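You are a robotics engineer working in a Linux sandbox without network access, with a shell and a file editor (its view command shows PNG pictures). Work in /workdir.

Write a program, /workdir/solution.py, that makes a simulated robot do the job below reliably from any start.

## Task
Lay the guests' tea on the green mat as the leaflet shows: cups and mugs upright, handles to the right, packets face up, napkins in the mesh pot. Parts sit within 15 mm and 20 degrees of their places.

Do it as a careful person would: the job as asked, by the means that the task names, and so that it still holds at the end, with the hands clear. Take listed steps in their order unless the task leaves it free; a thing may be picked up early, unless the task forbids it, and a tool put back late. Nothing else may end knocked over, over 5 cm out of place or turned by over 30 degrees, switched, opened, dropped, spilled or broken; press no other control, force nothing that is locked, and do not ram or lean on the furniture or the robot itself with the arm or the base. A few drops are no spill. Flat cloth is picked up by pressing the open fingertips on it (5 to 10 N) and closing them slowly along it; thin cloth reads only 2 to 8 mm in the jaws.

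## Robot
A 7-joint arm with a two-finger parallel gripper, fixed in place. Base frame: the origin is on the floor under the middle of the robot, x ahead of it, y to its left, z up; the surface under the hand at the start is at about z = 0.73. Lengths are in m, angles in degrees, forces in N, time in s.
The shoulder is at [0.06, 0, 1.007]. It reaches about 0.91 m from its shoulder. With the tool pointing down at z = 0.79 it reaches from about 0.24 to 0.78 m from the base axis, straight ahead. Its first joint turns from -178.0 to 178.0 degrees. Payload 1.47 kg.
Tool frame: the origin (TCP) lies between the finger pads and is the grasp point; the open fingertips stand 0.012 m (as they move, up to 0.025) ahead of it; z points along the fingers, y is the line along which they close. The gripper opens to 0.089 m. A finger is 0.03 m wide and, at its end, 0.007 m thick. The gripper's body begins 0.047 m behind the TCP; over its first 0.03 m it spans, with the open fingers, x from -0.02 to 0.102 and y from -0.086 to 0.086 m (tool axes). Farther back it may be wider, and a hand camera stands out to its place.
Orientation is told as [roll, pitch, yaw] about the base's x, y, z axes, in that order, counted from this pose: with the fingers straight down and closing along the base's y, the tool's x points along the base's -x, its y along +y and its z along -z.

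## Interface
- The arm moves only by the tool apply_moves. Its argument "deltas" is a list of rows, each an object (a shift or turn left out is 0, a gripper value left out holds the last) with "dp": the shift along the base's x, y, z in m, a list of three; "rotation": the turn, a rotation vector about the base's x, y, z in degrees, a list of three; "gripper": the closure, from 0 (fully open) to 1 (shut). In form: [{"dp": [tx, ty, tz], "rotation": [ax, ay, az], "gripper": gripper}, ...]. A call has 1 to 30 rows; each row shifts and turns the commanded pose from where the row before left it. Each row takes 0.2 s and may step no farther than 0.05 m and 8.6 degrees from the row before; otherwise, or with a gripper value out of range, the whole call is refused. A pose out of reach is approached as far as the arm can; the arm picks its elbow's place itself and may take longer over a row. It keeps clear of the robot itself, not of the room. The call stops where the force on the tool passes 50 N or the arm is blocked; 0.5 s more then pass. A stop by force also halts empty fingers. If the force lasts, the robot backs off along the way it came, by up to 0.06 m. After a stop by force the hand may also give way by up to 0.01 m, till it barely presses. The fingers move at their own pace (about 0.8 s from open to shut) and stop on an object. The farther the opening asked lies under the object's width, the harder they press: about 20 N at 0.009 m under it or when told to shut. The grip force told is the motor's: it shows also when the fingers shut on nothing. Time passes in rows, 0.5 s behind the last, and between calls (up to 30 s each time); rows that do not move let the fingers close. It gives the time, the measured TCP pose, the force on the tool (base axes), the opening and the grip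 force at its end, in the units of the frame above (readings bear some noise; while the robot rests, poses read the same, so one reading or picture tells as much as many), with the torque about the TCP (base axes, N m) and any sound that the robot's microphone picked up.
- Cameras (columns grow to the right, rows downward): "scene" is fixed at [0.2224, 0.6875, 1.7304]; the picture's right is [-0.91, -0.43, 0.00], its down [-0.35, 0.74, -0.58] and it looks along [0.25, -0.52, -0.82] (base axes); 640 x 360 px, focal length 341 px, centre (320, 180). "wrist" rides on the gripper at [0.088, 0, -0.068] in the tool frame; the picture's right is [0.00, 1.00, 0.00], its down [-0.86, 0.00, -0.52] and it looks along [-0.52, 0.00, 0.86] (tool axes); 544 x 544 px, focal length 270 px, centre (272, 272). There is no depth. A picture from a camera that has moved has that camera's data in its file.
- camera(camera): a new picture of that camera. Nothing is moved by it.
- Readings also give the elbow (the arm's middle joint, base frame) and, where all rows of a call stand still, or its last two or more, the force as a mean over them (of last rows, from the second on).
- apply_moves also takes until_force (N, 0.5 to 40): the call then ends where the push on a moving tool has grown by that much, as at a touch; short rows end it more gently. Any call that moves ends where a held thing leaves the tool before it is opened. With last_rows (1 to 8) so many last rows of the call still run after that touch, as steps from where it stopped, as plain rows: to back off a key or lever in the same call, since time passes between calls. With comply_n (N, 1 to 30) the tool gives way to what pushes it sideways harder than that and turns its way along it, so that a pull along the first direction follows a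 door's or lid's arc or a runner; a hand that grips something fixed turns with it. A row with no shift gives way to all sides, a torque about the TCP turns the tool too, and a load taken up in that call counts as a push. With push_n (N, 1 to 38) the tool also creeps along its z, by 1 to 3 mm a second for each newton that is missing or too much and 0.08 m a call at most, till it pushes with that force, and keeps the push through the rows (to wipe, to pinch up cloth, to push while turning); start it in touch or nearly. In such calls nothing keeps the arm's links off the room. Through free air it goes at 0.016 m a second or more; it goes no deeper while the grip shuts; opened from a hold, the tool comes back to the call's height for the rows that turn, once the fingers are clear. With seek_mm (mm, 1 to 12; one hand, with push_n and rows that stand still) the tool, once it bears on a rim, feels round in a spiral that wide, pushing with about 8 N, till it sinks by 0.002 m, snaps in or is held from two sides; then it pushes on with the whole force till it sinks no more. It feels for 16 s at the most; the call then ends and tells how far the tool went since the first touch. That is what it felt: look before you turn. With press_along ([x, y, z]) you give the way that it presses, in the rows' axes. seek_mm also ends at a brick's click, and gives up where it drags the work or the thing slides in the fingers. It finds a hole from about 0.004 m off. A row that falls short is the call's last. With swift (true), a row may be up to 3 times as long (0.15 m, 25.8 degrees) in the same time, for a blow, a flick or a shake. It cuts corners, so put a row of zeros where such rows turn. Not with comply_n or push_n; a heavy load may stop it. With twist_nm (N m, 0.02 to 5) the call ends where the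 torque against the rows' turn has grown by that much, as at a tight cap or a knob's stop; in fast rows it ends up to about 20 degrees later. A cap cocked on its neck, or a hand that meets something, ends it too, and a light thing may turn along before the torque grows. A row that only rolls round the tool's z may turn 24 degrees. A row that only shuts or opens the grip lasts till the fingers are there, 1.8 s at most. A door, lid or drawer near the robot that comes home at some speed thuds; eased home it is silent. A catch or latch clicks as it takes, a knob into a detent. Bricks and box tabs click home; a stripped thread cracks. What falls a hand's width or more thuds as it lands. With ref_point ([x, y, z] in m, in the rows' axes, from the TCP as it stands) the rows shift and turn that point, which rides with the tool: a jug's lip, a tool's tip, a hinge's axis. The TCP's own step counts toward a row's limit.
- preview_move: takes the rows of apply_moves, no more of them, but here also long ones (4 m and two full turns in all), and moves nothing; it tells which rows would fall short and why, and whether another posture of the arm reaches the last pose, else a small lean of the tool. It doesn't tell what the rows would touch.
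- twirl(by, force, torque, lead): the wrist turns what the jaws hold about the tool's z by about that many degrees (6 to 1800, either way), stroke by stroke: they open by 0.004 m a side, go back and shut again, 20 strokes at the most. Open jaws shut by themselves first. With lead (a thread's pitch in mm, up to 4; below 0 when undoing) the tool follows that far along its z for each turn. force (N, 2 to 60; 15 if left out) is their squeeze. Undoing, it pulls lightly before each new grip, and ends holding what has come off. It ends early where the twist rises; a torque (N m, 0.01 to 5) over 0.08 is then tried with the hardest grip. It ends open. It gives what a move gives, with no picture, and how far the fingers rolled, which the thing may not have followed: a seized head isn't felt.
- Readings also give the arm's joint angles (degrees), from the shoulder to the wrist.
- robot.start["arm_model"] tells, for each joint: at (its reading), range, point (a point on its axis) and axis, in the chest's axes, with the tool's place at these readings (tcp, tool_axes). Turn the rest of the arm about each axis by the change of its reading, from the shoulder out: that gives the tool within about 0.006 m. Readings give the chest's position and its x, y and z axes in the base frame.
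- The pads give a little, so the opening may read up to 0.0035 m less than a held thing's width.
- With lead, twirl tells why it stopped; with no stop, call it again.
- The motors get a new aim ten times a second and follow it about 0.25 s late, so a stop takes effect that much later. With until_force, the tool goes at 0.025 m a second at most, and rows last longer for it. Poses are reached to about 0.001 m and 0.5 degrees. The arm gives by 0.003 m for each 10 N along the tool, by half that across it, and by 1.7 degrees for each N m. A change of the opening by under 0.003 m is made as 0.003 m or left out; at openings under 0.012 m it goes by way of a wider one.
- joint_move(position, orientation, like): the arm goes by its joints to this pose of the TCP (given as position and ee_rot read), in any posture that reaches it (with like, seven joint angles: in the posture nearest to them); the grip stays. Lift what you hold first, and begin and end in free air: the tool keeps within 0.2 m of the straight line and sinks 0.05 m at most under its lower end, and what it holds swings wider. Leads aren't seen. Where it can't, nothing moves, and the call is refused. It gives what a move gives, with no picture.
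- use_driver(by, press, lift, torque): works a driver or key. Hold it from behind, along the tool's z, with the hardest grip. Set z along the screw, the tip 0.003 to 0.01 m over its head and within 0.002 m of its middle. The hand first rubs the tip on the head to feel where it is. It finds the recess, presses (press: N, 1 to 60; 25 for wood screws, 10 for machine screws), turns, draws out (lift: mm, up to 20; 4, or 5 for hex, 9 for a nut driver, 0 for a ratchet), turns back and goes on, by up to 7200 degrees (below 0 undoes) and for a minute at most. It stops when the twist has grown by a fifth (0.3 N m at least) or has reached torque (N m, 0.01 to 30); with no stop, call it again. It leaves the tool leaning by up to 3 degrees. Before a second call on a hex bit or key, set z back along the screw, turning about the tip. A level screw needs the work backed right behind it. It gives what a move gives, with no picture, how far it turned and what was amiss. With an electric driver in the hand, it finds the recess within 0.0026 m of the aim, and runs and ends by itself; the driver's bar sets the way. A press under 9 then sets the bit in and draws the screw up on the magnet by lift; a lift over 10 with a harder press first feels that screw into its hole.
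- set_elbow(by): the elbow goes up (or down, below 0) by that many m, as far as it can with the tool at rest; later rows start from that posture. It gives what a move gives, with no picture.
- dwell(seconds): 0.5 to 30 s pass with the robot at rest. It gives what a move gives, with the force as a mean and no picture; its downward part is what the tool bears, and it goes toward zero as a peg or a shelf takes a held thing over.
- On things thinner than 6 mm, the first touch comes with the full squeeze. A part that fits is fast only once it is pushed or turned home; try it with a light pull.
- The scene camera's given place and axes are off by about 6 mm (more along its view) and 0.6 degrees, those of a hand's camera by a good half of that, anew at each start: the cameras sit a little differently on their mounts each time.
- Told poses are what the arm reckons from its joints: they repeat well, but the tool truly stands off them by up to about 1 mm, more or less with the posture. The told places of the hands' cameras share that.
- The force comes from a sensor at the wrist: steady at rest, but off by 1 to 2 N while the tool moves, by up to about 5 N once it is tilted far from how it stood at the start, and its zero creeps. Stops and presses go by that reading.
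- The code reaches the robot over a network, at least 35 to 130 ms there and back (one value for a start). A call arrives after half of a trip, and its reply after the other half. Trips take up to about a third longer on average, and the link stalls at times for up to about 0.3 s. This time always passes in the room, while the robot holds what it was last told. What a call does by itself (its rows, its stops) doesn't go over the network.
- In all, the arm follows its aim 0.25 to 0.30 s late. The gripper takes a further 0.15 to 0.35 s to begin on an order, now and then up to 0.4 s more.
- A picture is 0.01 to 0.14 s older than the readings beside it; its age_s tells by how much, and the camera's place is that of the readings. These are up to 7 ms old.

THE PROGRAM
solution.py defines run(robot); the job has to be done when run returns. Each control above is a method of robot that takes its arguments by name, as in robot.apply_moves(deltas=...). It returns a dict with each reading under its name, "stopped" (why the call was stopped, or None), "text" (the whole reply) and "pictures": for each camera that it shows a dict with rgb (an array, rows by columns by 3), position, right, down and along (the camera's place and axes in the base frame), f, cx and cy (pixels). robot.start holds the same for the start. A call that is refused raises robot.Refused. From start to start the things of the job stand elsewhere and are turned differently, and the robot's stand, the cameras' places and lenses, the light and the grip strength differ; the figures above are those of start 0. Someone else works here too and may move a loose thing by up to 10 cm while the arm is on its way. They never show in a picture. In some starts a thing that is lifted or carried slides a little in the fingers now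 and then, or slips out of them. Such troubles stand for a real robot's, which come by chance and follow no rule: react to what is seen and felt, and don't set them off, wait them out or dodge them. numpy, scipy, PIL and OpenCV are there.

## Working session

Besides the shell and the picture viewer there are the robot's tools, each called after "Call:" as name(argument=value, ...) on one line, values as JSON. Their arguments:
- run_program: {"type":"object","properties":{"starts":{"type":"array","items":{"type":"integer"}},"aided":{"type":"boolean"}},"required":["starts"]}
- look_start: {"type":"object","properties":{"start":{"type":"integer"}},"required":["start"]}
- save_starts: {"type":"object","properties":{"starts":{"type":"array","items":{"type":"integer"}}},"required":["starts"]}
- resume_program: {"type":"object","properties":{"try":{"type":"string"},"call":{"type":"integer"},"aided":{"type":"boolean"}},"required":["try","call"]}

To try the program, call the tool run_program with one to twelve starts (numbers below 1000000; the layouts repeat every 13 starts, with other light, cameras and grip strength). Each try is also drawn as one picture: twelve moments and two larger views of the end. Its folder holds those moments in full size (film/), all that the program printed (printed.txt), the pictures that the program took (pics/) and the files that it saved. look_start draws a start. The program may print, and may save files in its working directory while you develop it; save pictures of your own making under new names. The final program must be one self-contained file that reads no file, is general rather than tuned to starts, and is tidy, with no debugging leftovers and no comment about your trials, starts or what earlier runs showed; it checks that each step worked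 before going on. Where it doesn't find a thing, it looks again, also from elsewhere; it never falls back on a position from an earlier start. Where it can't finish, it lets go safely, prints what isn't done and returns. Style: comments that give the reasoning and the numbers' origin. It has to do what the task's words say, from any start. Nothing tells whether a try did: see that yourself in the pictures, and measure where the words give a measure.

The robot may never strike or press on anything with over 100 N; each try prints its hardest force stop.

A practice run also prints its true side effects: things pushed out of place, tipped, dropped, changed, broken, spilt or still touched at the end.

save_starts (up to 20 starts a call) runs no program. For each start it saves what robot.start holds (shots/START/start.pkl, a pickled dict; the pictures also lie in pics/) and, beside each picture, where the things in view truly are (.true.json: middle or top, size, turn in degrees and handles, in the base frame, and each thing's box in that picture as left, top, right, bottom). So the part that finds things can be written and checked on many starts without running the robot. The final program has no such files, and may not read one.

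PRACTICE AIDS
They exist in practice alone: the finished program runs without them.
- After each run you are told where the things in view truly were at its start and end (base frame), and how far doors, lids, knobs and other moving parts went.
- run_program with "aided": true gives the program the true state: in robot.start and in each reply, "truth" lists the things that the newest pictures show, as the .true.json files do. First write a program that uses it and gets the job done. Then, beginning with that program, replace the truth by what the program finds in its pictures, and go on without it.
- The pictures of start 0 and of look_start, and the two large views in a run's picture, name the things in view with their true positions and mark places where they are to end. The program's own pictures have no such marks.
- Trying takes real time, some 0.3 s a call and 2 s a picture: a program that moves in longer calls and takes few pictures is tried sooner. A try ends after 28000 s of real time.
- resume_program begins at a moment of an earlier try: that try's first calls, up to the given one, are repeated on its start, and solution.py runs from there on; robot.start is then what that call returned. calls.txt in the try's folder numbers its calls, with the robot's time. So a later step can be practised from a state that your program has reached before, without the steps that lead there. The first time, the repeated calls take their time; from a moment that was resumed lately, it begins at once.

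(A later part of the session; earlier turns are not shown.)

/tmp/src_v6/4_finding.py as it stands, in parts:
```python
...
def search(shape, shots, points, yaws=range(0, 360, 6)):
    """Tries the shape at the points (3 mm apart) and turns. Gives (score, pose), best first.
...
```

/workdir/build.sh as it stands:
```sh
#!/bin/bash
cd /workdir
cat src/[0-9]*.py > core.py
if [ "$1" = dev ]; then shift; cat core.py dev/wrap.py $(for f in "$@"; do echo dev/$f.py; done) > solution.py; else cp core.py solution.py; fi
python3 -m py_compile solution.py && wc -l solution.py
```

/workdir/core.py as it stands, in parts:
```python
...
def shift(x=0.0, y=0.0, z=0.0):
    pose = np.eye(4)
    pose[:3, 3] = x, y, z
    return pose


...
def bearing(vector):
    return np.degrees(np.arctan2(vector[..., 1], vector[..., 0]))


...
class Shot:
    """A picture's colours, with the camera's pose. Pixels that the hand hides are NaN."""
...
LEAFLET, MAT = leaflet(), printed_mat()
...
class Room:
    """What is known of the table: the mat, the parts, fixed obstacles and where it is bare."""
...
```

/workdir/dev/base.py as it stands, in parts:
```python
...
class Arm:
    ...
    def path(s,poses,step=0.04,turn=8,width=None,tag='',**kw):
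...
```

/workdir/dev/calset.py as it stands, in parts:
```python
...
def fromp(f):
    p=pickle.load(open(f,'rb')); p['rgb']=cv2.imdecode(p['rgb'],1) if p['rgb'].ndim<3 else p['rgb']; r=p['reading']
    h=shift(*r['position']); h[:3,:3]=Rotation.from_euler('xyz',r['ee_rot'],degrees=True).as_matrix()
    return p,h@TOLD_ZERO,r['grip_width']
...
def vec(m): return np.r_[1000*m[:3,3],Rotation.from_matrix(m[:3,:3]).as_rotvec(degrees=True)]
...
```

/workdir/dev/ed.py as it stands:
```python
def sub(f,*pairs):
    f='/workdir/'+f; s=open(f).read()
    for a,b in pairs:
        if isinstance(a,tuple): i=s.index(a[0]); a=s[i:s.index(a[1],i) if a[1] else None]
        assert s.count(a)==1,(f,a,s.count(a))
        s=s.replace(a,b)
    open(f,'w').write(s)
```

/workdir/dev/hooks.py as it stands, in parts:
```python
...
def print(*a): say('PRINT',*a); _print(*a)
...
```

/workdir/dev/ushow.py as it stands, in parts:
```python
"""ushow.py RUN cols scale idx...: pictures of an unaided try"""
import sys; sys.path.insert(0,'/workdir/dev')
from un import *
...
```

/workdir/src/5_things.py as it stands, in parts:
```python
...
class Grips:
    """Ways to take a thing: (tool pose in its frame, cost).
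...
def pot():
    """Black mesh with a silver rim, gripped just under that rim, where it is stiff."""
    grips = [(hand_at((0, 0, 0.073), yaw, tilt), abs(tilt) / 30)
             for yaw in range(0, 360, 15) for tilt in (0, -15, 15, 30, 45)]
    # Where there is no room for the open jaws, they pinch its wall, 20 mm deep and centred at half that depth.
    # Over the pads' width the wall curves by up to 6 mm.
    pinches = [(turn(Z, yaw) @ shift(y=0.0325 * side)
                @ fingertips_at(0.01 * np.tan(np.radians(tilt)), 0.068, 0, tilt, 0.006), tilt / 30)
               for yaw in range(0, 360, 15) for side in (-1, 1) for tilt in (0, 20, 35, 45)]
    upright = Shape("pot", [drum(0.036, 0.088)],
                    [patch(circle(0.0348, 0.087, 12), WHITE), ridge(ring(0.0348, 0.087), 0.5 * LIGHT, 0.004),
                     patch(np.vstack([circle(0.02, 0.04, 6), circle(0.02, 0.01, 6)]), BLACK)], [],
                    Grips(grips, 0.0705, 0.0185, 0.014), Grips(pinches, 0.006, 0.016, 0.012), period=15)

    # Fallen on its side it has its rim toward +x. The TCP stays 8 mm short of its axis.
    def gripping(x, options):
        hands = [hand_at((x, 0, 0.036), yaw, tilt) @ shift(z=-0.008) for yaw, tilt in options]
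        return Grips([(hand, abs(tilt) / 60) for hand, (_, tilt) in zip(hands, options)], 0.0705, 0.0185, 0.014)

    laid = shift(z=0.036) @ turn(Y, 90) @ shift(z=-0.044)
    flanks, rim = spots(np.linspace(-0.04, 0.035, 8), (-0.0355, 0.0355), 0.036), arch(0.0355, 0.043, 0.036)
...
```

```bash
cd /workdir && grep -v '^  #' runs/034_start95/log.txt | cut -c1-170 | head -90
```

```text
POSTURE [43. 62. -8. 21. -7. 90. 63.]
TINT [5.32599047 0.28660939 0.02357325] [-0.12393183 -0.26390261  0.01868708]
FOUND orange packet ('(0.082 0.077 0.000 -0)', 0)
FOUND purple packet ('(0.083 0.001 0.000 -0)', 0)
FOUND blue packet ('(0.083 -0.077 0.000 2)', 0)
FOUND mug ('(-0.073 0.149 0.000 -90)', 0)
FOUND mug ('(0.085 0.166 0.000 -90)', 0)
FOUND saucer ('(-0.076 -0.107 0.000 -0)', 0)
FOUND saucer False
FOUND cup ('(-0.076 -0.106 0.000 -87)', 0)
FOUND cup ('(0.070 -0.146 0.000 -86)', 0)
FOUND spoon ('(-0.077 0.067 0.000 0)', 0)
FOUND spoon ('(-0.075 -0.180 0.000 -0)', 0)
FOUND pot ('(0.321 0.262 -0.004 -0)', 0)
FOUND napkins ('(0.292 -0.314 -0.004 -63)', 1)
FIX ['(0.272 -0.010 0.130 -3)', '(0.291 -0.011 0.000 -3)', '(0.367 -0.016 0.128 177)', '(0.535 -0.066 0.000 -7)']
  finds [(0.89, 0, '(0.083 0.074 0.000 0)'), (0.63, 0, '(0.082 0.062 0.000 32)')]
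NOT THERE mug
  finds []
LOOK orange packet 0 (0.083 0.074 0.000 0) ERR [-0.3 -0.5] dyaw 1 tilt 0 foot 0.734
  finds [(0.92, 0, '(0.082 0.001 0.000 -0)')]
NOT THERE cup
  finds [(0.88, 0, '(-0.080 -0.111 0.000 -91)')]
NOT THERE cup
  finds []
NOT THERE spoon
  finds [(0.73, 0, '(-0.076 0.064 0.000 3)')]
LOOK purple packet 0 (0.082 0.001 0.000 -0) ERR [-0.1  0.2] dyaw 0 tilt 0 foot 0.734
  finds [(0.93, 0, '(0.082 -0.077 0.000 2)')]
NOT THERE cup
  finds []
NOT THERE cup
  finds [(0.85, 0, '(0.084 -0.165 0.000 -91)')]
LOOK blue packet 0 (0.082 -0.077 0.000 2) ERR [-1.2 -0.8] dyaw 3 tilt 0 foot 0.734
  finds [(0.87, 0, '(0.086 -0.156 0.000 -90)'), (0.92, 1, '(0.084 -0.155 0.000 -87)')]
NOT THERE cup
  finds [(0.97, 0, '(-0.081 -0.104 0.000 -91)')]
LOOK cup 1 (0.084 -0.155 0.000 -87) ERR [160.7 -49.7] dyaw 1 tilt 0 foot 0.738
FETCH cup [0.    0.    0.037] yaw 0 lean 0
DELIVER (0.079 -0.293 -0.004 -90)
  finds [(0.87, 0, '(0.075 -0.291 -0.004 -86)'), (0.89, 1, '(0.079 -0.292 -0.004 -91)')]
LOOK cup 1 (0.079 -0.292 -0.004 -91) ERR [ 156.7 -186.3] dyaw -3 tilt 0 foot 0.738
  finds [(0.89, 0, '(-0.078 0.142 0.000 -86)'), (0.88, 2, '(-0.103 0.112 0.000 -130)'), (0.88, 2, '(-0.049 0.113 0.000 -48)'), (0.85, 2, '(-0.049 0.173 0.000 48)')]
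NOT THERE mug
  finds [(0.98, 0, '(0.087 0.166 0.000 -93)')]
NOT THERE spoon
  finds [(0.94, 0, '(-0.075 0.067 0.000 -0)')]
LOOK mug 0 (-0.078 0.142 0.000 -86) ERR [-163.7  -25.1] dyaw 3 tilt 0 foot 0.734
FETCH mug [-0.    -0.     0.049] yaw 180 lean 0
DELIVER (0.085 -0.152 0.000 -90)
  finds [(1.0, 0, '(0.081 -0.293 -0.004 -92)')]
NOT THERE cup
  finds [(0.85, 0, '(0.085 -0.160 0.000 -99)')]
NOT THERE purple packet
  finds [(0.99, 0, '(0.080 -0.292 -0.004 -92)'), (0.9, 0, '(0.084 -0.154 0.000 -94)')]
NOT THERE cup
  finds [(1.0, 0, '(0.080 -0.293 -0.004 -93)'), (0.91, 0, '(0.083 -0.159 0.000 -94)')]
NOT THERE cup
LOOK mug 0 (0.080 -0.293 -0.004 -93) ERR [ 0.6 -1.4] dyaw 1 tilt 0 foot 0.730
FETCH mug [0.    0.    0.049] yaw 0 lean 0
DELIVER (0.085 -0.152 0.000 -90)
PRINT mishap fetch mug | the arm stopped (it fell short)
DELIVER (0.080 -0.293 -0.004 -93)
  finds [(1.0, 0, '(0.076 -0.287 -0.004 -92)'), (0.85, 0, '(0.083 -0.162 0.000 -98)')]
NOT THERE cup
  finds []
LOOK mug 0 (0.076 -0.287 -0.004 -92) ERR [ 0.2 -0.4] dyaw 2 tilt 0 foot 0.730
FETCH mug [-0.    -0.     0.049] yaw 180 lean 0
DELIVER (0.085 -0.152 0.000 -90)
PRINT mishap fetch mug | it met something on the way down
DELIVER (0.076 -0.287 -0.004 -92)
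  finds [(1.0, 0, '(0.075 -0.286 -0.004 -98)')]
NOT THERE cup
  finds []
LOOK mug 0 (0.075 -0.286 -0.004 -98) ERR [-0.7 -0.5] dyaw -0 tilt 0 foot 0.730
FETCH mug [-0.     0.     0.049] yaw 40 lean 0
DELIVER (0.085 -0.152 0.000 -90)
  finds [(1.0, 0, '(0.085 -0.153 0.000 -88)'), (0.86, 2, '(0.002 -0.140 0.000 -33)')]
NOT THERE blue packet
  finds [(0.92, 0, '(0.082 -0.077 0.000 -9)'), (0.63, 0, '(0.081 -0.091 0.000 31)'), (0.62, 0, '(0.115 -0.084 0.000 171)')]
NOT THERE cup
  finds []
LOOK mug 0 (0.085 -0.153 0.000 -88) ERR [-0.3 -0.5] dyaw 1 tilt 0 foot 0.734
  finds [(1.01, 0, '(0.086 0.165 0.000 -85)')]
LOOK mug 0 (0.086 0.165 0.000 -85) ERR [-0.6 -0.8] dyaw 3 tilt 0 foot 0.734
  finds [(0.94, 0, '(-0.076 0.068 0.000 1)')]
NOT THERE purple packet
  finds []
NOT THERE cup
  finds []
```

```bash
cd /workdir && grep -n -A32 'FETCH pot' runs/034_start95/log.txt | cut -c1-190 | head -90
```

```text
950:FETCH pot [-0.013  0.03   0.096] yaw 15 lean 20
951-  #676 apply n1 g t2672 p[0.6796, 0.3978, 0.9338] F[0.7, 0.1, 0.0] w0.0219/0 q[33, 49, 4, 55, -13, 63, 39]  
952-  #677 apply n10 t2675 p[0.7237, 0.4249, 0.9068] F[0.4, 0.2, 0.7] w0.0219/0 q[28, 61, 12, 42, -13, 58, 7]  
953-  #678 pic 112 fetch pot
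954-  #679 apply n4 u t2678 p[0.7236, 0.4252, 0.8382] F[0.7, 0.1, 0.3] w0.0219/0 q[28, 63, 11, 48, -13, 49, 8]  
955-  #680 apply n6 u t2680 p[0.7237, 0.4253, 0.8266] F[0.4, 0.3, 0.0] w0.0219/0 q[28, 64, 11, 48, -14, 48, 8]  
956-  #681 apply n1 g t2682 p[0.7237, 0.4254, 0.8265] F[0.4, 0.4, 0.1] w0.0081/28 q[28, 64, 11, 48, -14, 48, 8]  
957-DELIVER (0.151 -0.293 -0.004 45)
958-  #682 apply n10 t2686 p[0.5915, 0.4157, 0.8515] F[0.4, 0.0, -0.2] w0.0081/28 q[28, 35, 12, 96, -15, 30, 16]  
959-  #683 apply n10 t2688 p[0.5558, 0.237, 0.8819] F[0.0, 0.2, 0.1] w0.0081/27 q[0, 12, 25, 126, 5, 24, -24]  
960-  #684 set_e n0 t2689 p[0.556, 0.237, 0.8816] F[0.3, 0.4, -0.4] w0.0081/28 q[0, 12, 25, 126, 5, 24, -24]  
961-  #685 apply n9 t2692 p[0.5586, 0.0332, 0.8964] F[0.1, 0.7, -0.3] w0.0081/28 q[-19, 4, 18, 129, 25, 38, -72]  
962-  #686 set_e n0 t2693 p[0.5587, 0.0334, 0.8965] F[0.3, 0.3, -0.4] w0.0081/28 q[-19, 4, 18, 129, 25, 38, -72]  
963-  #687 apply n9 t2695 p[0.5499, -0.1451, 0.8518] F[0.6, 0.0, -0.8] w0.0081/28 q[-35, 16, 12, 119, 24, 46, -100]  
964-  #688 apply n1 u t2696 p[0.5495, -0.1449, 0.838] F[0.4, 0.1, -0.3] w0.0081/28 q[-35, 17, 12, 120, 24, 44, -101]  
965-  #689 apply n12 u t2698 p[0.5496, -0.1456, 0.8265] F[0.5, 0.0, 0.6] w0.0081/28 q[-35, 19, 12, 120, 24, 42, -102] stopped in row 8: the force on the tool changed by as much as was asked;
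966-  #690 apply n1 g t2700 p[0.5496, -0.1455, 0.8264] F[0.6, 0.5, 0.8] w0.0180/0 q[-35, 19, 12, 120, 24, 42, -102]  
967-  #691 apply n4 t2701 p[0.5497, -0.1458, 0.887] F[0.2, 0.2, 1.0] w0.0180/0 q[-35, 12, 12, 118, 23, 50, -98]  
968-  #692 apply n1 g t2703 p[0.5497, -0.1457, 0.8866] F[0.5, 0.5, 0.4] w0.0888/0 q[-35, 12, 12, 118, 23, 50, -98]  
969-  #693 apply n7 t2705 p[0.5476, -0.2148, 0.9345] F[0.5, 0.2, 0.4] w0.0888/0 q[-37, 14, 8, 107, 16, 61, -98]  
970-  #694 pic 113 look pot
971-  finds [(0.99, 0, '(0.150 -0.295 -0.004 -0)')]
972-LOOK pot 0 (0.150 -0.295 -0.004 -0) ERR [-1.2 -2. ] dyaw 0 tilt 0 foot 0.730
973:FETCH pot [0.    0.    0.073] yaw 0 lean 0
974-  #695 apply n1 g t2708 p[0.5474, -0.2147, 0.9344] F[0.5, 0.3, 0.4] w0.0888/0 q[-37, 14, 8, 107, 16, 61, -98]  
975-  #696 apply n8 t2710 p[0.5599, -0.193, 0.9126] F[0.6, 0.5, 0.4] w0.0888/0 q[-30, 16, 6, 107, 9, 58, -64]  
976-  #697 apply n8 t2712 p[0.5787, -0.1593, 0.8824] F[0.8, 0.1, 0.4] w0.0888/0 q[-18, 19, 1, 108, 0, 54, -17]  
977-  #698 pic 114 fetch pot
978-  #699 apply n4 u t2716 p[0.5786, -0.1588, 0.8145] F[0.2, 0.3, 0.5] w0.0888/0 q[-18, 25, 1, 111, 0, 44, -17]  
979-  #700 apply n7 u t2718 p[0.5788, -0.1588, 0.8032] F[0.4, 0.3, 0.6] w0.0888/0 q[-18, 26, 1, 111, 0, 43, -17]  
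980-  #701 apply n1 g t2719 p[0.5788, -0.1587, 0.8033] F[0.2, 0.7, 0.9] w0.0720/28 q[-18, 26, 1, 111, 0, 43, -17]  
981-DELIVER (-0.045 0.000 0.000 0)
982-  #702 apply n9 t2723 p[0.454, -0.139, 0.8424] F[0.6, 0.3, -0.1] w0.0720/28 q[-19, 1, 0, 138, 0, 40, -20]  
983-  #703 apply n9 t2725 p[0.3447, 0.0052, 0.851] F[0.4, 0.2, 0.0] w0.0720/28 q[-8, -27, 11, 163, 7, 44, -4]  
984-  #704 apply n8 t2727 p[0.3817, 0.1345, 0.8428] F[0.6, 0.7, -0.5] w0.0720/28 q[-2, -12, 25, 152, 8, 40, 16]  
985-  #705 set_e n0 t2728 p[0.3813, 0.1341, 0.8427] F[0.5, 0.6, -0.7] w0.0720/28 q[-2, -12, 25, 152, 8, 40, 16]  
986-  #706 apply n2 u t2730 p[0.3812, 0.134, 0.8192] F[0.4, 0.4, -0.5] w0.0720/28 q[-2, -8, 26, 153, 6, 34, 18]  
987-  #707 apply n13 u t2732 p[0.3818, 0.1341, 0.8076] F[0.5, 0.5, 0.5] w0.0720/28 q[-2, -6, 26, 154, 5, 32, 19] stopped in row 8: the force on the tool changed by as much as was asked; the 
988-  #708 apply n1 g t2733 p[0.3818, 0.1341, 0.8076] F[0.5, 0.4, 0.5] w0.0840/0 q[-2, -6, 26, 154, 5, 32, 19]  
989-  #709 apply n3 t2734 p[0.3814, 0.1342, 0.8674] F[0.7, 0.4, 0.2] w0.0840/0 q[-1, -16, 24, 150, 9, 45, 15]  
990-  #710 set_e n0 t2735 p[0.3814, 0.1342, 0.8675] F[0.6, 0.5, 0.3] w0.0840/0 q[-1, -16, 24, 150, 9, 45, 15]  
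991-  #711 apply n9 t2738 p[0.3502, 0.1453, 0.9025] F[0.3, 0.5, 0.0] w0.0840/0 q[1, -30, 30, 154, 8, 49, 32]  
992-  #712 set_e n0 t2739 p[0.3505, 0.1452, 0.9027] F[0.7, 0.4, 0.4] w0.0840/0 q[9, -29, 22, 155, 3, 49, 36]  
993-  #713 apply n9 t2742 p[0.3198, 0.1564, 0.9387] F[0.7, 0.6, 0.0] w0.0840/0 q[13, -44, 26, 159, 6, 52, 50]  
994-  #714 set_e n0 t2742 p[0.3198, 0.1564, 0.9386] F[0.1, 0.4, 0.8] w0.0840/0 q[19, -42, 20, 159, 0, 52, 54]  
995-  #715 pic 115 look pot
996-  finds [(0.97, 0, '(-0.045 -0.000 0.000 -0)')]
997-NOT THERE mug
998-LOOK pot 0 (-0.045 -0.000 0.000 -0) ERR [-1.3 -0.3] dyaw 0 tilt 0 foot 0.734
999-  #716 apply n9 t2746 p[0.3837, 0.071, 0.925] F[0.3, 0.4, 0.3] w0.0840/0 q[12, -34, 3, 159, -3, 44, 34]  
1000-  #717 apply n9 t2749 p[0.5312, -0.0576, 0.9106] F[0.6, 0.0, 0.2] w0.0840/0 q[6, -4, -13, 135, 1, 34, 10]  
1001-  #718 apply n8 t2751 p[0.6595, -0.1558, 0.8986] F[0.7, 0.5, 0.3] w0.0840/0 q[-1, 23, -15, 104, 7, 38, 1]  
1002-  #719 set_e n0 t2752 p[0.6593, -0.1555, 0.8989] F[0.7, 0.6, 0.3] w0.0840/0 q[0, 23, -15, 105, 7, 38, 1]  
1003-  #720 pic 116 look napkins
1004-  finds [(0.95, 1, '(0.293 -0.315 -0.004 117)')]
1005-LOOK napkins 1 (0.293 -0.315 -0.004 117) ERR [-0.  -0.9] dyaw 0 tilt 90 foot 0.730
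```

```bash
cd /workdir && cat > /tmp/e.py <<'EOF'
import sys; sys.path.insert(0,'/workdir/dev')
from ed import sub
sub('src/5_things.py',
 ('    # Over the pads\' width the wall curves by up to 6 mm.\n','    # With its curve across the flat pads, the wall reads 8 mm.\n'),
 ('shift(y=0.0325 * side)','shift(y=0.032 * side)'),
 ('0.068, 0, tilt, 0.006)','0.068, 0, tilt, 0.008)'),
 ('Grips(pinches, 0.006, 0.016, 0.012)','Grips(pinches, 0.008, 0.015, 0.011)'))
EOF
python3 /tmp/e.py && ./build.sh; cat dev/ushow.py; ls runs/030_start96/pics | wc -l; cat runs/030_start96/printed.txt; ls runs/030_start96/film
```

```text
2027 solution.py
"""ushow.py RUN cols scale idx...: pictures of an unaided try"""
import sys; sys.path.insert(0,'/workdir/dev')
from un import *
F=files(sys.argv[1]); cols=int(sys.argv[2]); sc=float(sys.argv[3]); ims=[]
idx=[k for a in sys.argv[4:] for k in (range(*map(int,a.split(':'))) if ':' in a else [int(a)])]
for k in idx:
    p=load(F[k]); im=cv2.resize(p[0]['rgb'],None,fx=sc,fy=sc,interpolation=cv2.INTER_AREA)
    cv2.putText(im,'%d %s %s'%(k%len(F),os.path.basename(F[k]).split('_')[0],p[1][:3,3].round(2)),(3,14),0,.45,(255,255,0),1); ims.append(im)
ims+=[0*ims[0]]*(-len(ims)%cols)
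Image.fromarray(np.vstack([np.hstack(ims[i:i+cols]) for i in range(0,len(ims),cols)])).save('/workdir/view/s.png'); print(len(F))
418
Not done: the orange packet: the jaws did not close on it
Not done: the purple packet: the jaws did not close on it
Not done: the blue packet: the jaws did not close on it
Not done: the mug: the jaws did not close on it
Not done: the spoon: the jaws did not close on it
Not done: the spoon: the jaws did not close on it
00_0s.png
01_94s.png
02_236s.png
03_459s.png
04_790s.png
05_1084s.png
06_1654s.png
07_2262s.png
08_2785s.png
09_3255s.png
10_4002s.png
11_4566s.png
```

View /workdir/runs/030_start96/film.png

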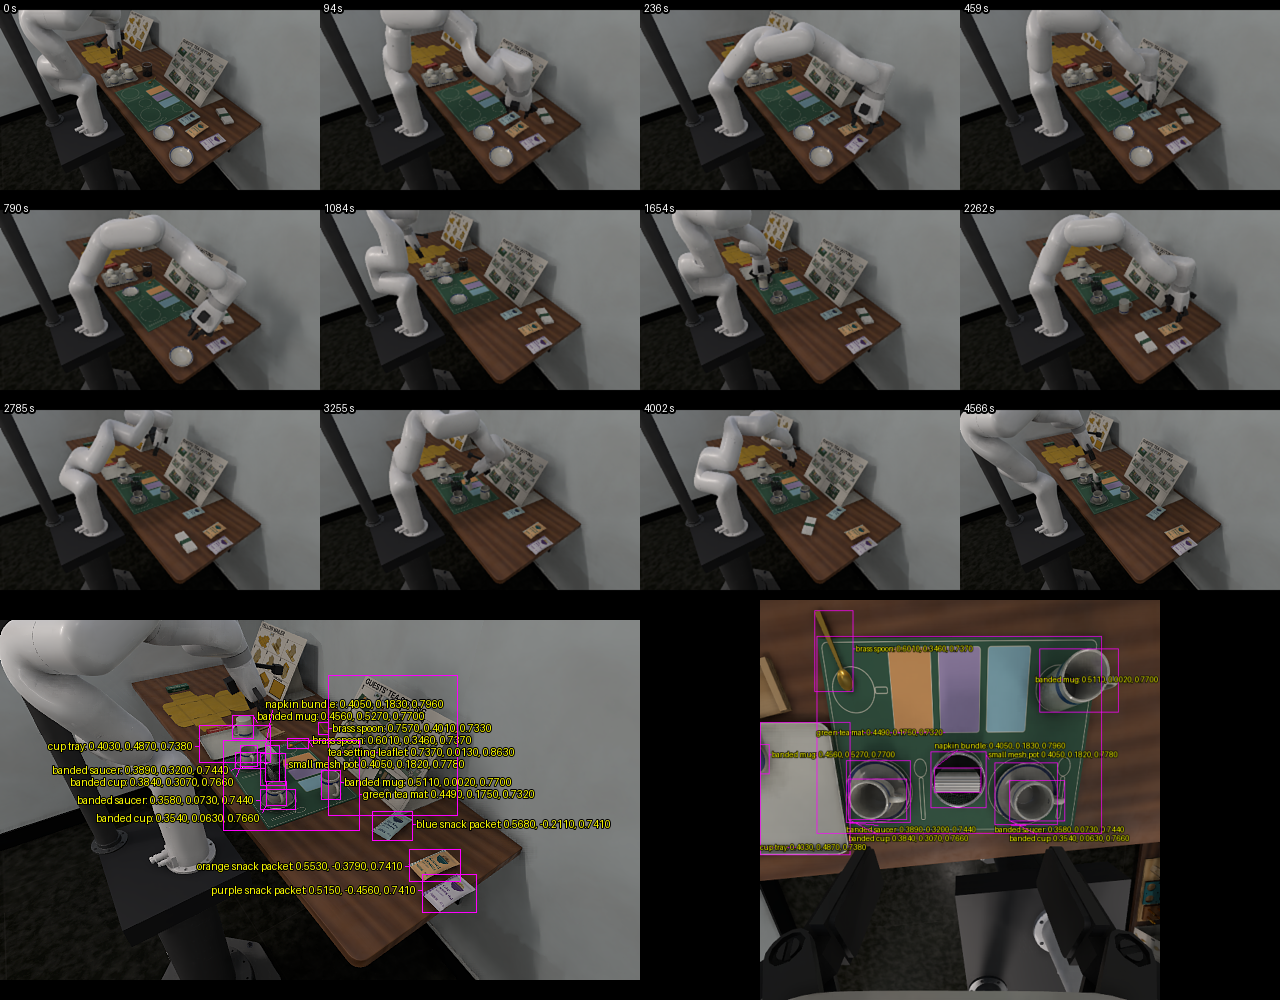

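```bash
cd /workdir && ./build.sh dev hooks
```

```text
2108 solution.py
```

Call:
run_program(starts=[96,95,108,104,112,110], aided=true)

```text
start 96: the program ran to its end; ended at 97 s after 57 calls; force stops 0; side effects: none; picture: runs/035_start96/film.png
truly, at the start (base frame, m): banded saucer middle [0.328, -0.231, 0.74], turned -111.0 degrees; banded cup middle [0.326, 0.446, 0.762], turned 178.0 degrees; banded mug middle [0.432, 0.431, 0.77], turned 178.0 degrees; brass spoon middle [0.76, 0.398, 0.733], turned -108.0 degrees; banded saucer middle [0.311, -0.386, 0.74], turned -180.0 degrees; banded cup middle [0.313, 0.354, 0.762], turned 169.0 degrees; banded mug middle [0.419, 0.34, 0.77], turned 169.0 degrees; brass spoon middle [0.554, 0.223, 0.737], turned -150.0 degrees; orange snack packet middle [0.485, -0.305, 0.741], turned -86.0 degrees; purple snack packet middle [0.49, -0.407, 0.741], turned -96.0 degrees; blue snack packet middle [0.504, -0.223, 0.741], turned -89.0 degrees; small mesh pot middle [0.573, 0.319, 0.774], turned -178.0 degrees; napkin bundle middle [0.679, -0.321, 0.739], turned -24.0 degrees; cup tray middle [0.377, 0.392, 0.738], turned -98.0 degrees; green tea mat middle [0.427, 0.035, 0.732], turned -90.0 degrees; spoon rest middle [0.561, 0.429, 0.735], turned -90.0 degrees
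truly, at the end (base frame, m): banded saucer middle [0.328, -0.231, 0.74], turned -111.0 degrees; banded cup middle [0.326, 0.446, 0.762], turned 178.0 degrees; banded mug middle [0.432, 0.431, 0.77], turned 178.0 degrees; brass spoon middle [0.76, 0.398, 0.733], turned -108.0 degrees; banded saucer middle [0.311, -0.386, 0.74], turned -180.0 degrees; banded cup middle [0.313, 0.354, 0.762], turned 169.0 degrees; banded mug middle [0.419, 0.34, 0.77], turned 169.0 degrees; brass spoon middle [0.554, 0.223, 0.737], turned -150.0 degrees; orange snack packet middle [0.485, -0.305, 0.741], turned -86.0 degrees; purple snack packet middle [0.49, -0.407, 0.741], turned -96.0 degrees; blue snack packet middle [0.504, -0.223, 0.741], turned -89.0 degrees; small mesh pot middle [0.573, 0.319, 0.774], turned -178.0 degrees; napkin bundle middle [0.679, -0.321, 0.739], turned -24.0 degrees
truly, parts that move: yellow mailer right inner wall turns from 90 (shut) to 0 (open) degrees: 0 at the start, 0 to 0 on the way, 0 at the end; yellow mailer right wall top turns from 90 (shut) to 0 (open) degrees: 0 at the start, 0 to 0 on the way, 0 at the end; yellow mailer right lid wing turns from 90 (shut) to 0 (open) degrees: 0 at the start, 0 to 0 on the way, 0 at the end
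Not done: the setting was given up, since the leaflet was not found, so no way is known to be free

start 95: the program ran to its end; ended at 1351 s after 701 calls; force stops 0; side effects: none; picture: runs/035_start95/film.png
truly, at the start (base frame, m): banded saucer middle [0.34, -0.147, 0.74], turned 180.0 degrees; banded cup middle [0.317, 0.515, 0.762], turned -172.0 degrees; banded mug middle [0.424, 0.518, 0.77], turned -172.0 degrees; brass spoon middle [0.475, 0.236, 0.737], turned -160.0 degrees; banded saucer middle [0.346, -0.291, 0.74], turned -128.0 degrees; banded cup middle [0.32, 0.423, 0.762], turned 179.0 degrees; banded mug middle [0.427, 0.426, 0.77], turned 179.0 degrees; brass spoon middle [0.397, 0.307, 0.737], turned 178.0 degrees; orange snack packet middle [0.507, -0.209, 0.741], turned -92.0 degrees; purple snack packet middle [0.522, -0.315, 0.741], turned -90.0 degrees; blue snack packet middle [0.504, -0.123, 0.741], turned -89.0 degrees; small mesh pot middle [0.766, 0.422, 0.774], turned 92.0 degrees; napkin bundle middle [0.722, -0.177, 0.739], turned 27.0 degrees; tea setting leaflet middle [0.719, 0.125, 0.863], turned -93.0 degrees; green tea mat middle [0.427, 0.135, 0.732], turned -90.0 degrees
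truly, at the end (base frame, m): banded saucer middle [0.351, 0.274, 0.744], turned 149.0 degrees; banded cup middle [0.351, 0.263, 0.766], turned -88.0 degrees; banded mug middle [0.511, 0.288, 0.77], turned -92.0 degrees; brass spoon middle [0.352, -0.044, 0.737], turned 0.0 degrees; banded saucer middle [0.352, 0.034, 0.744], turned -128.0 degrees; banded cup middle [0.352, 0.022, 0.766], turned -89.0 degrees; banded mug middle [0.513, -0.03, 0.77], turned -92.0 degrees; brass spoon middle [0.349, 0.202, 0.737], turned 0.0 degrees; orange snack packet middle [0.509, 0.21, 0.745], turned -89.0 degrees; purple snack packet middle [0.51, 0.134, 0.745], turned -89.0 degrees; blue snack packet middle [0.51, 0.06, 0.745], turned -90.0 degrees; small mesh pot middle [0.382, 0.133, 0.778], turned 29.0 degrees; napkin bundle middle [0.38, 0.132, 0.796], turned -90.0 degrees; green tea mat middle [0.427, 0.135, 0.732], turned -90.0 degrees; tea setting leaflet middle [0.719, 0.125, 0.863], turned -93.0 degrees; cup tray middle [0.376, 0.471, 0.738], turned -88.0 degrees
mishap fetch spoon | the arm stopped (stopped in row 4: the held thing left the t

start 108: the program ran to its end; ended at 1318 s after 664 calls; force stops 0; side effects: none; picture: runs/035_start108/film.png
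truly, at the start (base frame, m): banded saucer middle [0.34, -0.147, 0.74], turned 180.0 degrees; banded cup middle [0.317, 0.515, 0.762], turned -172.0 degrees; banded mug middle [0.424, 0.518, 0.77], turned -172.0 degrees; brass spoon middle [0.475, 0.236, 0.737], turned -160.0 degrees; banded saucer middle [0.346, -0.291, 0.74], turned -128.0 degrees; banded cup middle [0.32, 0.423, 0.762], turned 179.0 degrees; banded mug middle [0.427, 0.426, 0.77], turned 179.0 degrees; brass spoon middle [0.397, 0.307, 0.737], turned 178.0 degrees; orange snack packet middle [0.507, -0.209, 0.741], turned -92.0 degrees; purple snack packet middle [0.522, -0.315, 0.741], turned -90.0 degrees; blue snack packet middle [0.504, -0.123, 0.741], turned -89.0 degrees; small mesh pot middle [0.766, 0.422, 0.774], turned 92.0 degrees; napkin bundle middle [0.722, -0.177, 0.739], turned 27.0 degrees; green tea mat middle [0.427, 0.135, 0.732], turned -90.0 degrees; cup tray middle [0.376, 0.471, 0.738], turned -88.0 degrees; spoon rest middle [0.561, 0.529, 0.735], turned -90.0 degrees
truly, at the end (base frame, m): banded saucer middle [0.35, 0.274, 0.744], turned 150.0 degrees; banded cup middle [0.35, 0.261, 0.766], turned -90.0 degrees; banded mug middle [0.511, 0.288, 0.77], turned -91.0 degrees; brass spoon middle [0.351, -0.044, 0.737], turned 0.0 degrees; banded saucer middle [0.352, 0.028, 0.744], turned -129.0 degrees; banded cup middle [0.351, 0.016, 0.766], turned -88.0 degrees; banded mug middle [0.512, -0.031, 0.77], turned -91.0 degrees; brass spoon middle [0.349, 0.202, 0.737], turned 0.0 degrees; orange snack packet middle [0.508, 0.209, 0.745], turned -90.0 degrees; purple snack packet middle [0.509, 0.134, 0.745], turned -90.0 degrees; blue snack packet middle [0.509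, 0.059, 0.745], turned -89.0 degrees; small mesh pot middle [0.381, 0.133, 0.778], turned 32.0 degrees; napkin bundle middle [0.379, 0.132, 0.796], turned 90.0 degrees; green tea mat middle [0.427, 0.135, 0.732], turned -90.0 degrees; tea setting leaflet middle [0.719, 0.125, 0.863], turned -93.0 degrees; cup tray middle [0.376, 0.471, 0.738], turned -88.0 degrees

start 104: the program ran to its end; ended at 1411 s after 715 calls; force stops 0; side effects: none; picture: runs/035_start104/film.png
truly, at the start (base frame, m): banded saucer middle [0.387, -0.179, 0.74], turned -131.0 degrees; banded cup middle [0.37, 0.491, 0.762], turned -168.0 degrees; banded mug middle [0.476, 0.503, 0.77], turned -168.0 degrees; brass spoon middle [0.465, 0.272, 0.737], turned 135.0 degrees; banded saucer middle [0.386, -0.351, 0.74], turned -64.0 degrees; banded cup middle [0.38, 0.399, 0.762], turned -177.0 degrees; banded mug middle [0.487, 0.411, 0.77], turned -177.0 degrees; brass spoon middle [0.66, 0.597, 0.733], turned 6.0 degrees; orange snack packet middle [0.544, -0.282, 0.741], turned -96.0 degrees; purple snack packet middle [0.594, -0.363, 0.741], turned 91.0 degrees; blue snack packet middle [0.558, -0.186, 0.741], turned -82.0 degrees; small mesh pot middle [0.747, 0.397, 0.774], turned 27.0 degrees; napkin bundle middle [0.753, -0.231, 0.739], turned 0.0 degrees; cup tray middle [0.433, 0.452, 0.738], turned -84.0 degrees; green tea mat middle [0.477, 0.085, 0.732], turned -90.0 degrees; spoon rest middle [0.611, 0.479, 0.735], turned -90.0 degrees
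truly, at the end (base frame, m): banded saucer middle [0.398, 0.226, 0.744], turned -162.0 degrees; banded cup middle [0.398, 0.214, 0.766], turned -90.0 degrees; banded mug middle [0.563, 0.24, 0.77], turned -85.0 degrees; brass spoon middle [0.402, -0.094, 0.737], turned 1.0 degrees; banded saucer middle [0.404, -0.022, 0.744], turned -33.0 degrees; banded cup middle [0.404, -0.032, 0.766], turned -92.0 degrees; banded mug middle [0.564, -0.079, 0.77], turned -89.0 degrees; brass spoon middle [0.399, 0.153, 0.737], turned 0.0 degrees; orange snack packet middle [0.559, 0.161, 0.745], turned -89.0 degrees; purple snack packet middle [0.559, 0.085, 0.745], turned -90.0 degrees; blue snack packet middle [0.56, 0.011, 0.745], turned -90.0 degrees; small mesh pot middle [0.432, 0.085, 0.778], turned 58.0 degrees; napkin bundle middle [0.431, 0.084, 0.796], turned 91.0 degrees; green tea mat middle [0.477, 0.085, 0.732], turned -90.0 degrees; tea setting leaflet middle [0.77, 0.083, 0.863], turned -95.0 degrees; cup tray middle [0.433, 0.452, 0.738], turned -84.0 degrees
truly, parts that move: yellow mailer right inner wall turns from 90 (shut) to 0 (open) degrees: 0 at the start, 0 to 0 on the way, 0 at the end
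mishap fetch purple packet | the jaws did not close on it
mishap fetch spoon | the arm stopped (stopped in row 6: the held thing left the t
mishap fetch spoon | the arm stopped (stopped in row 5: the held thing left the t

start 112: the program ran to its end; ended at 1233 s after 617 calls; force stops 0; side effects: none; picture: runs/035_start112/film.png
truly, at the start (base frame, m): banded saucer middle [0.359, -0.165, 0.74], turned 178.0 degrees; banded cup middle [0.377, 0.474, 0.762], turned 180.0 degrees; banded mug middle [0.484, 0.463, 0.77], turned 180.0 degrees; brass spoon middle [0.618, 0.397, 0.744], turned -83.0 degrees; banded saucer middle [0.379, -0.323, 0.74], turned -63.0 degrees; banded cup middle [0.367, 0.383, 0.762], turned 171.0 degrees; banded mug middle [0.474, 0.372, 0.77], turned 171.0 degrees; brass spoon middle [0.68, 0.456, 0.733], turned -82.0 degrees; orange snack packet middle [0.539, -0.261, 0.741], turned -92.0 degrees; purple snack packet middle [0.574, -0.362, 0.741], turned -86.0 degrees; blue snack packet middle [0.541, -0.183, 0.741], turned -89.0 degrees; small mesh pot middle [0.749, 0.396, 0.774], turned 77.0 degrees; napkin bundle middle [0.707, -0.237, 0.739], turned -24.0 degrees; green tea mat middle [0.477, 0.085, 0.732], turned -90.0 degrees; tea setting leaflet middle [0.781, 0.062, 0.863], turned -94.0 degrees
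truly, at the end (base frame, m): banded saucer middle [0.399, 0.225, 0.744], turned 148.0 degrees; banded cup middle [0.402, -0.032, 0.766], turned -87.0 degrees; banded mug middle [0.562, 0.239, 0.77], turned -89.0 degrees; brass spoon middle [0.4, -0.094, 0.737], turned 0.0 degrees; banded saucer middle [0.402, -0.021, 0.744], turned -64.0 degrees; banded cup middle [0.399, 0.215, 0.766], turned -90.0 degrees; banded mug middle [0.562, -0.081, 0.77], turned -89.0 degrees; brass spoon middle [0.399, 0.153, 0.737], turned 0.0 degrees; orange snack packet middle [0.559, 0.16, 0.745], turned -89.0 degrees; purple snack packet middle [0.56, 0.085, 0.745], turned -91.0 degrees; blue snack packet middle [0.56, 0.009, 0.745], turned -90.0 degrees; small mesh pot middle [0.432, 0.085, 0.778], turned 92.0 degrees; napkin bundle middle [0.431, 0.083, 0.796], turned -90.0 degrees; green tea mat middle [0.477, 0.085, 0.732], turned -90.0 degrees; tea setting leaflet middle [0.781, 0.062, 0.863], turned -94.0 degrees; cup tray middle [0.43, 0.423, 0.738], turned -96.0 degrees
truly, parts that move: yellow mailer right inner wall turns from 90 (shut) to 0 (open) degrees: 0 at the start, 0 to 0 on the way, 0 at the end
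mishap fetch saucer | the jaws did not close on it

start 110: the program ran to its end; ended at 1669 s after 788 calls; force stops 0; side effects: none; picture: runs/035_start110/film.png
truly, at the start (base frame, m): banded saucer middle [0.438, -0.217, 0.74], turned -180.0 degrees; banded cup middle [0.404, 0.462, 0.762], turned -174.0 degrees; banded mug middle [0.511, 0.462, 0.77], turned -174.0 degrees; brass spoon middle [0.448, 0.567, 0.733], turned -173.0 degrees; banded saucer middle [0.445, -0.36, 0.74], turned 101.0 degrees; banded cup middle [0.404, 0.369, 0.762], turned 177.0 degrees; banded mug middle [0.512, 0.37, 0.77], turned 177.0 degrees; brass spoon middle [0.862, 0.335, 0.733], turned -124.0 degrees; orange snack packet middle [0.61, -0.261, 0.741], turned -80.0 degrees; purple snack packet middle [0.589, -0.362, 0.741], turned -85.0 degrees; blue snack packet middle [0.599, -0.173, 0.741], turned -89.0 degrees; small mesh pot middle [0.69, 0.375, 0.774], turned -171.0 degrees; napkin bundle middle [0.767, -0.249, 0.739], turned 11.0 degrees; green tea mat middle [0.527, 0.085, 0.732], turned -90.0 degrees; cup tray middle [0.462, 0.416, 0.738], turned -90.0 degrees
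truly, at the end (base frame, m): banded saucer middle [0.453, 0.224, 0.744], turned -119.0 degrees; banded cup middle [0.455, 0.213, 0.766], turned -88.0 degrees; banded mug middle [0.61, 0.238, 0.77], turned -95.0 degrees; brass spoon middle [0.451, 0.152, 0.737], turned 0.0 degrees; banded saucer middle [0.452, -0.023, 0.744], turned 131.0 degrees; banded cup middle [0.453, -0.033, 0.766], turned -86.0 degrees; banded mug middle [0.613, -0.079, 0.77], turned -93.0 degrees; brass spoon middle [0.454, -0.093, 0.737], turned 0.0 degrees; orange snack packet middle [0.612, 0.162, 0.745], turned -87.0 degrees; purple snack packet middle [0.61, 0.086, 0.745], turned -90.0 degrees; blue snack packet middle [0.61, 0.01, 0.745], turned -90.0 degrees; small mesh pot middle [0.482, 0.085, 0.778], turned -174.0 degrees; napkin bundle middle [0.48, 0.084, 0.796], turned 90.0 degrees; green tea mat middle [0.527, 0.085, 0.732], turned -90.0 degrees; tea setting leaflet middle [0.814, 0.046, 0.863], turned -88.0 degrees; cup tray middle [0.462, 0.416, 0.738], turned -89.0 degrees
truly, parts that move: yellow mailer right inner wall turns from 90 (shut) to 0 (open) degrees: 0 at the start, 0 to 0 on the way, 0 at the end
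mishap fetch orange packet | the arm stopped (stopped in row 5: the held thing left the t
mishap fetch cup | the arm stopped (stopped in row 5: the held thing left the t
```

```bash
cd /workdir && cat src/4_finding.py | sed -n 60,141p; cat > /tmp/w.py <<'EOF'
import sys; sys.path.insert(0,'/workdir/dev')
from calset import *
np.set_printoptions(precision=2,suppress=True,linewidth=200)
d='/workdir/runs/035_start96'
P=[fromp(f) for f in sorted(glob.glob(d+'/p0*.pkl'))]
mat,mo,tint=P[5][0]['cal']; print(vec(mat),vec(mo),tint, P[0][0]['f'],P[0][0]['cx'],[p[0]['age_s'] for p in P])
T=shift(.427,.035,.734)
for k,p in enumerate(P):
    r=cal2([Shot(*p)],T,np.array([1e-7,1e-7,1e-7,1e-5,.02,.02,.02,3,3,3]))
    print(k,vec(r[1]),'%.2f'%r[2],np.round(p[0]['reading']['joint angles']))
print([t for t in P[6][0]['truth'] if 'leaflet' in t['name']])
shots=[Shot(*p,mo,tint) for p in P[:1]+P[4:9]]
room=Room(mat)
f=search(LEAFLET, shots, room.cells.reshape(-1, 3), bearing(room.mat[:, 0]) + np.arange(-45, 46, 1.5))
print([(round(s,2),vec(p)) for s,p in f])
for sh in shots:
    f=search(LEAFLET, [sh], room.cells.reshape(-1, 3), bearing(room.mat[:, 0]) + np.arange(-45, 46, 1.5)); print([(round(s,2),vec(p)) for s,p in f[:1]])
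EOF
python3 /tmp/w.py
```

```text
def edge(line, step, gap=0.0018):
    """An outline, running anticlockwise, whose inside stands out from its outside."""
    points, outward = line[0], unit(np.cross(line[1], Z))
    return contrast([points - gap * outward], [points + gap * outward], step)


def border(line, gap=0.0018):
    """An outline across which the colour changes either way, and more than it does along it."""
    points, along, outward = line[0], gap * line[1], gap * unit(np.cross(line[1], Z))

    def test(colours):
        over, beside = (norm((colours[:, k] - colours[:, k + 1]) * np.float32((1, 2, 2))) for k in (0, 2))
        return np.tanh(np.maximum(over - beside, 0) / 0.05)

    return Mark([points - outward, points + outward, points - along - outward, points + along - outward], test)


def ridge(line, step, gap, inner=(0,)):
    """A line that stands out from what lies on both sides of it, at each of the inner offsets."""
    points, across = line[0], unit(np.cross(line[1], Z))
    return contrast([points + off * across for off in inner], [points - gap * across, points + gap * across], step)


def ring(radius, z, count=24):
    points = circle(radius, z, count)
    return points, unit(np.cross(Z, points))


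def arch(radius, x, z):
    """A line over the top of a cylinder that lies along x with its axis at z."""
    angles = np.radians(np.linspace(-55, 55, 9))
    return np.column_stack([np.full(9, x), radius * np.sin(angles), z + radius * np.cos(angles)]), np.tile(Y, (9, 1))


def upright_poses(points, yaws):
    poses = np.tile(np.eye(4), (len(points), 1, 1))
    poses[:, :3, :3] = Rotation.from_rotvec(np.outer(yaws, Z), degrees=True).as_matrix()
    poses[:, :3, 3] = points
    return poses


def rate(marks, shots, poses):
    """The geometric mean of the marks' scores, so that none may be missing."""
    return np.exp(np.mean([np.log(mark.score(shots, poses) + 0.01) for mark in marks], axis=0))


def polish(shape, shots, pose, marks=None):
    """Climbs from a pose to the one near it that fits the marks best. Returns its score and that pose."""
    steps = np.array(list(itertools.product((0, -1, 1), (0, -1, 1), (0, -1, 1) if shape.marks else (0,))))
    for size in (2, 1, 0.5, 0.25):
        for _ in range(6):
            poses = pose @ upright_poses(0.001 * size * steps * (1, 1, 0), 1.5 * size * steps[:, 2])
            scores = rate(marks or shape.round_marks + shape.marks, shots, poses)
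            pose = poses[scores.argmax()]
            if scores.argmax() == 0:
                break
    return scores.max(), pose


def search(shape, shots, points, yaws=range(0, 360, 6)):
    """Tries the shape at the points (3 mm apart) and turns. Gives (score, pose), best first.

    Marks that look alike from all sides thin out the points before the turns are tried.
    """
    def sift(poses, scores, marks):
        for mark in marks:
            if len(poses):
                answers = mark.score(shots, poses)
                poses, scores = poses[answers > 0.15], (scores * answers)[answers > 0.15]
        best = np.argsort(-scores)[:1500]
        return poses[best], scores[best]

    poses, scores = sift(upright_poses(points, np.zeros(len(points))), np.ones(len(points)), shape.round_marks)
    if shape.marks:
        turns = np.array([turn(Z, yaw) for yaw in yaws])
        poses, _ = sift((poses[:, None] @ turns).reshape(-1, 4, 4), np.repeat(scores, len(turns)), shape.marks)
    found = []
    while len(poses) and len(found) < 6:
        found.append(polish(shape, shots, poses[0]))
        poses = poses[norm(poses[:, :3, 3] - poses[0, :3, 3]) > 0.02]
    return sorted(found, key=lambda item: -item[0])
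[425.39  35.44 734.     0.     0.     1.39] [-2.68 -1.86  2.58  0.31  0.88 -1.31] [5.17 0.01 0.02] 270.5 272.0 [0.066, 0.079, 0.073, 0.079, 0.066, 0.065, 0.092, 0.065, 0.089, 0.088, 0.089, 0.076, 0.094, 0.08, 0.068]
0 [-0.13 -3.05  1.5   0.39  0.24  0.04] 0.95 [ 10. -52.   1. 149.  -3.  66.  11.]
1 [ 1.38 -3.4   1.98  0.14  0.02 -0.28] 0.96 [ 29. -17. -14. 141. -14.  61. -57.]
2 [-0.54 -3.84  2.22  0.22  0.26 -0.13] 0.92 [ 10. -51.  -0. 170.  -4.  45.  12.]
3 [-0.41 -1.51  1.57  0.28 -0.57 -0.43] 0.96 [ 14.   8.  34. 129. -37.  76. 148.]
4 [ 2.39  0.37 -0.02  0.98 -0.05 -0.19] 0.98 [ -9. -25. -27. 130. -15.  57.  12.]
5 [  5.06   2.97 -10.28   1.56  -0.56   0.04] 1.02 [-12.  30. -20.  70.  12.  66.  -6.]
6 [-3.99 -4.7   1.89  0.29  0.25 -0.27] 1.00 [ 10.   7.  -7. 100.   2.  56.  -1.]
7 [-6.98  2.28 -8.47  1.56  0.24 -0.33] 0.98 [32. 45.  5. 44. -4. 75.  1.]
8 [-4.61 -1.22 -0.01  0.81  0.28 -0.25] 1.01 [ 36.  -9.  14. 119.   3.  54.  -2.]
9 [ 3.89  3.11 -4.18 -3.06 -3.47 -2.03] 0.33 [ 54.  37.  15.  58. -10.  70.   4.]
10 [ 1.68  5.41 -4.01 -1.66  0.58  0.18] 1.00 [41. 42. 10. 56. -8. 57.  4.]
11 [-2.01 -3.86  0.29  0.45  0.03 -0.23] 0.99 [ 25.  -4.   4. 114.   1.  54.  -1.]
12 [-0.12 -2.75  1.5   0.42  0.32  0.14] 0.95 [ 12. -62.  -4. 153.  -4.  73.   4.]
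13 [-1.63 -3.64  0.1   0.42  0.22 -0.22] 0.99 [  0.  -9. -21. 118.  -4.  55.   3.]
14 [  0.91 -12.75   4.21  -0.56  -0.2   -0.33] 1.02 [-16.  13. -32.  95.   9.  58.  -6.]
[{'name': 'tea setting leaflet', 'centre': [0.737, 0.013, 0.863], 'size': [0.42, 0.193, 0.265], 'yaw': -96.0, 'tilt': 0, 'foot_top_z': [0.73, 0.995]}]
[(np.float64(0.48), array([256.2 , 301.66, 730.  ,   0.  ,   0.  , -18.48])), (np.float64(0.47), array([639.93,  18.14, 730.  ,   0.  ,   0.  ,  -4.61])), (np.float64(0.41), array([ 336.66, -348.29,  730.  ,    0.  ,    0.  ,   31.39])), (np.float64(0.4), array([ 361.09, -365.5 ,  730.  ,    0.  ,    0.  ,   37.39])), (np.float64(0.36), array([346.55, 492.58, 730.  ,   0.  ,   0.  ,  43.39])), (np.float64(0.36), array([ 262.95, -419.45,  730.  ,    0.  ,    0.  ,   10.39]))]
[(np.float64(0.37), array([227.33,  77.88, 730.  ,   0.  ,   0.  ,  -0.11]))]
[(np.float64(0.44), array([ 319.28, -333.77,  730.  ,    0.  ,    0.  ,   26.52]))]
[(np.float64(0.39), array([ 637.88, -338.35,  730.  ,    0.  ,    0.  ,    4.39]))]
[(np.float64(0.79), array([640.4 ,  17.85, 730.  ,   0.  ,   0.  ,  -4.61]))]
[(np.float64(0.38), array([567.99, 254.85, 730.  ,   0.  ,   0.  ,  23.14]))]
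[(np.float64(0.43), array([313.63, 293.23, 730.  ,   0.  ,   0.  , -21.11]))]
```

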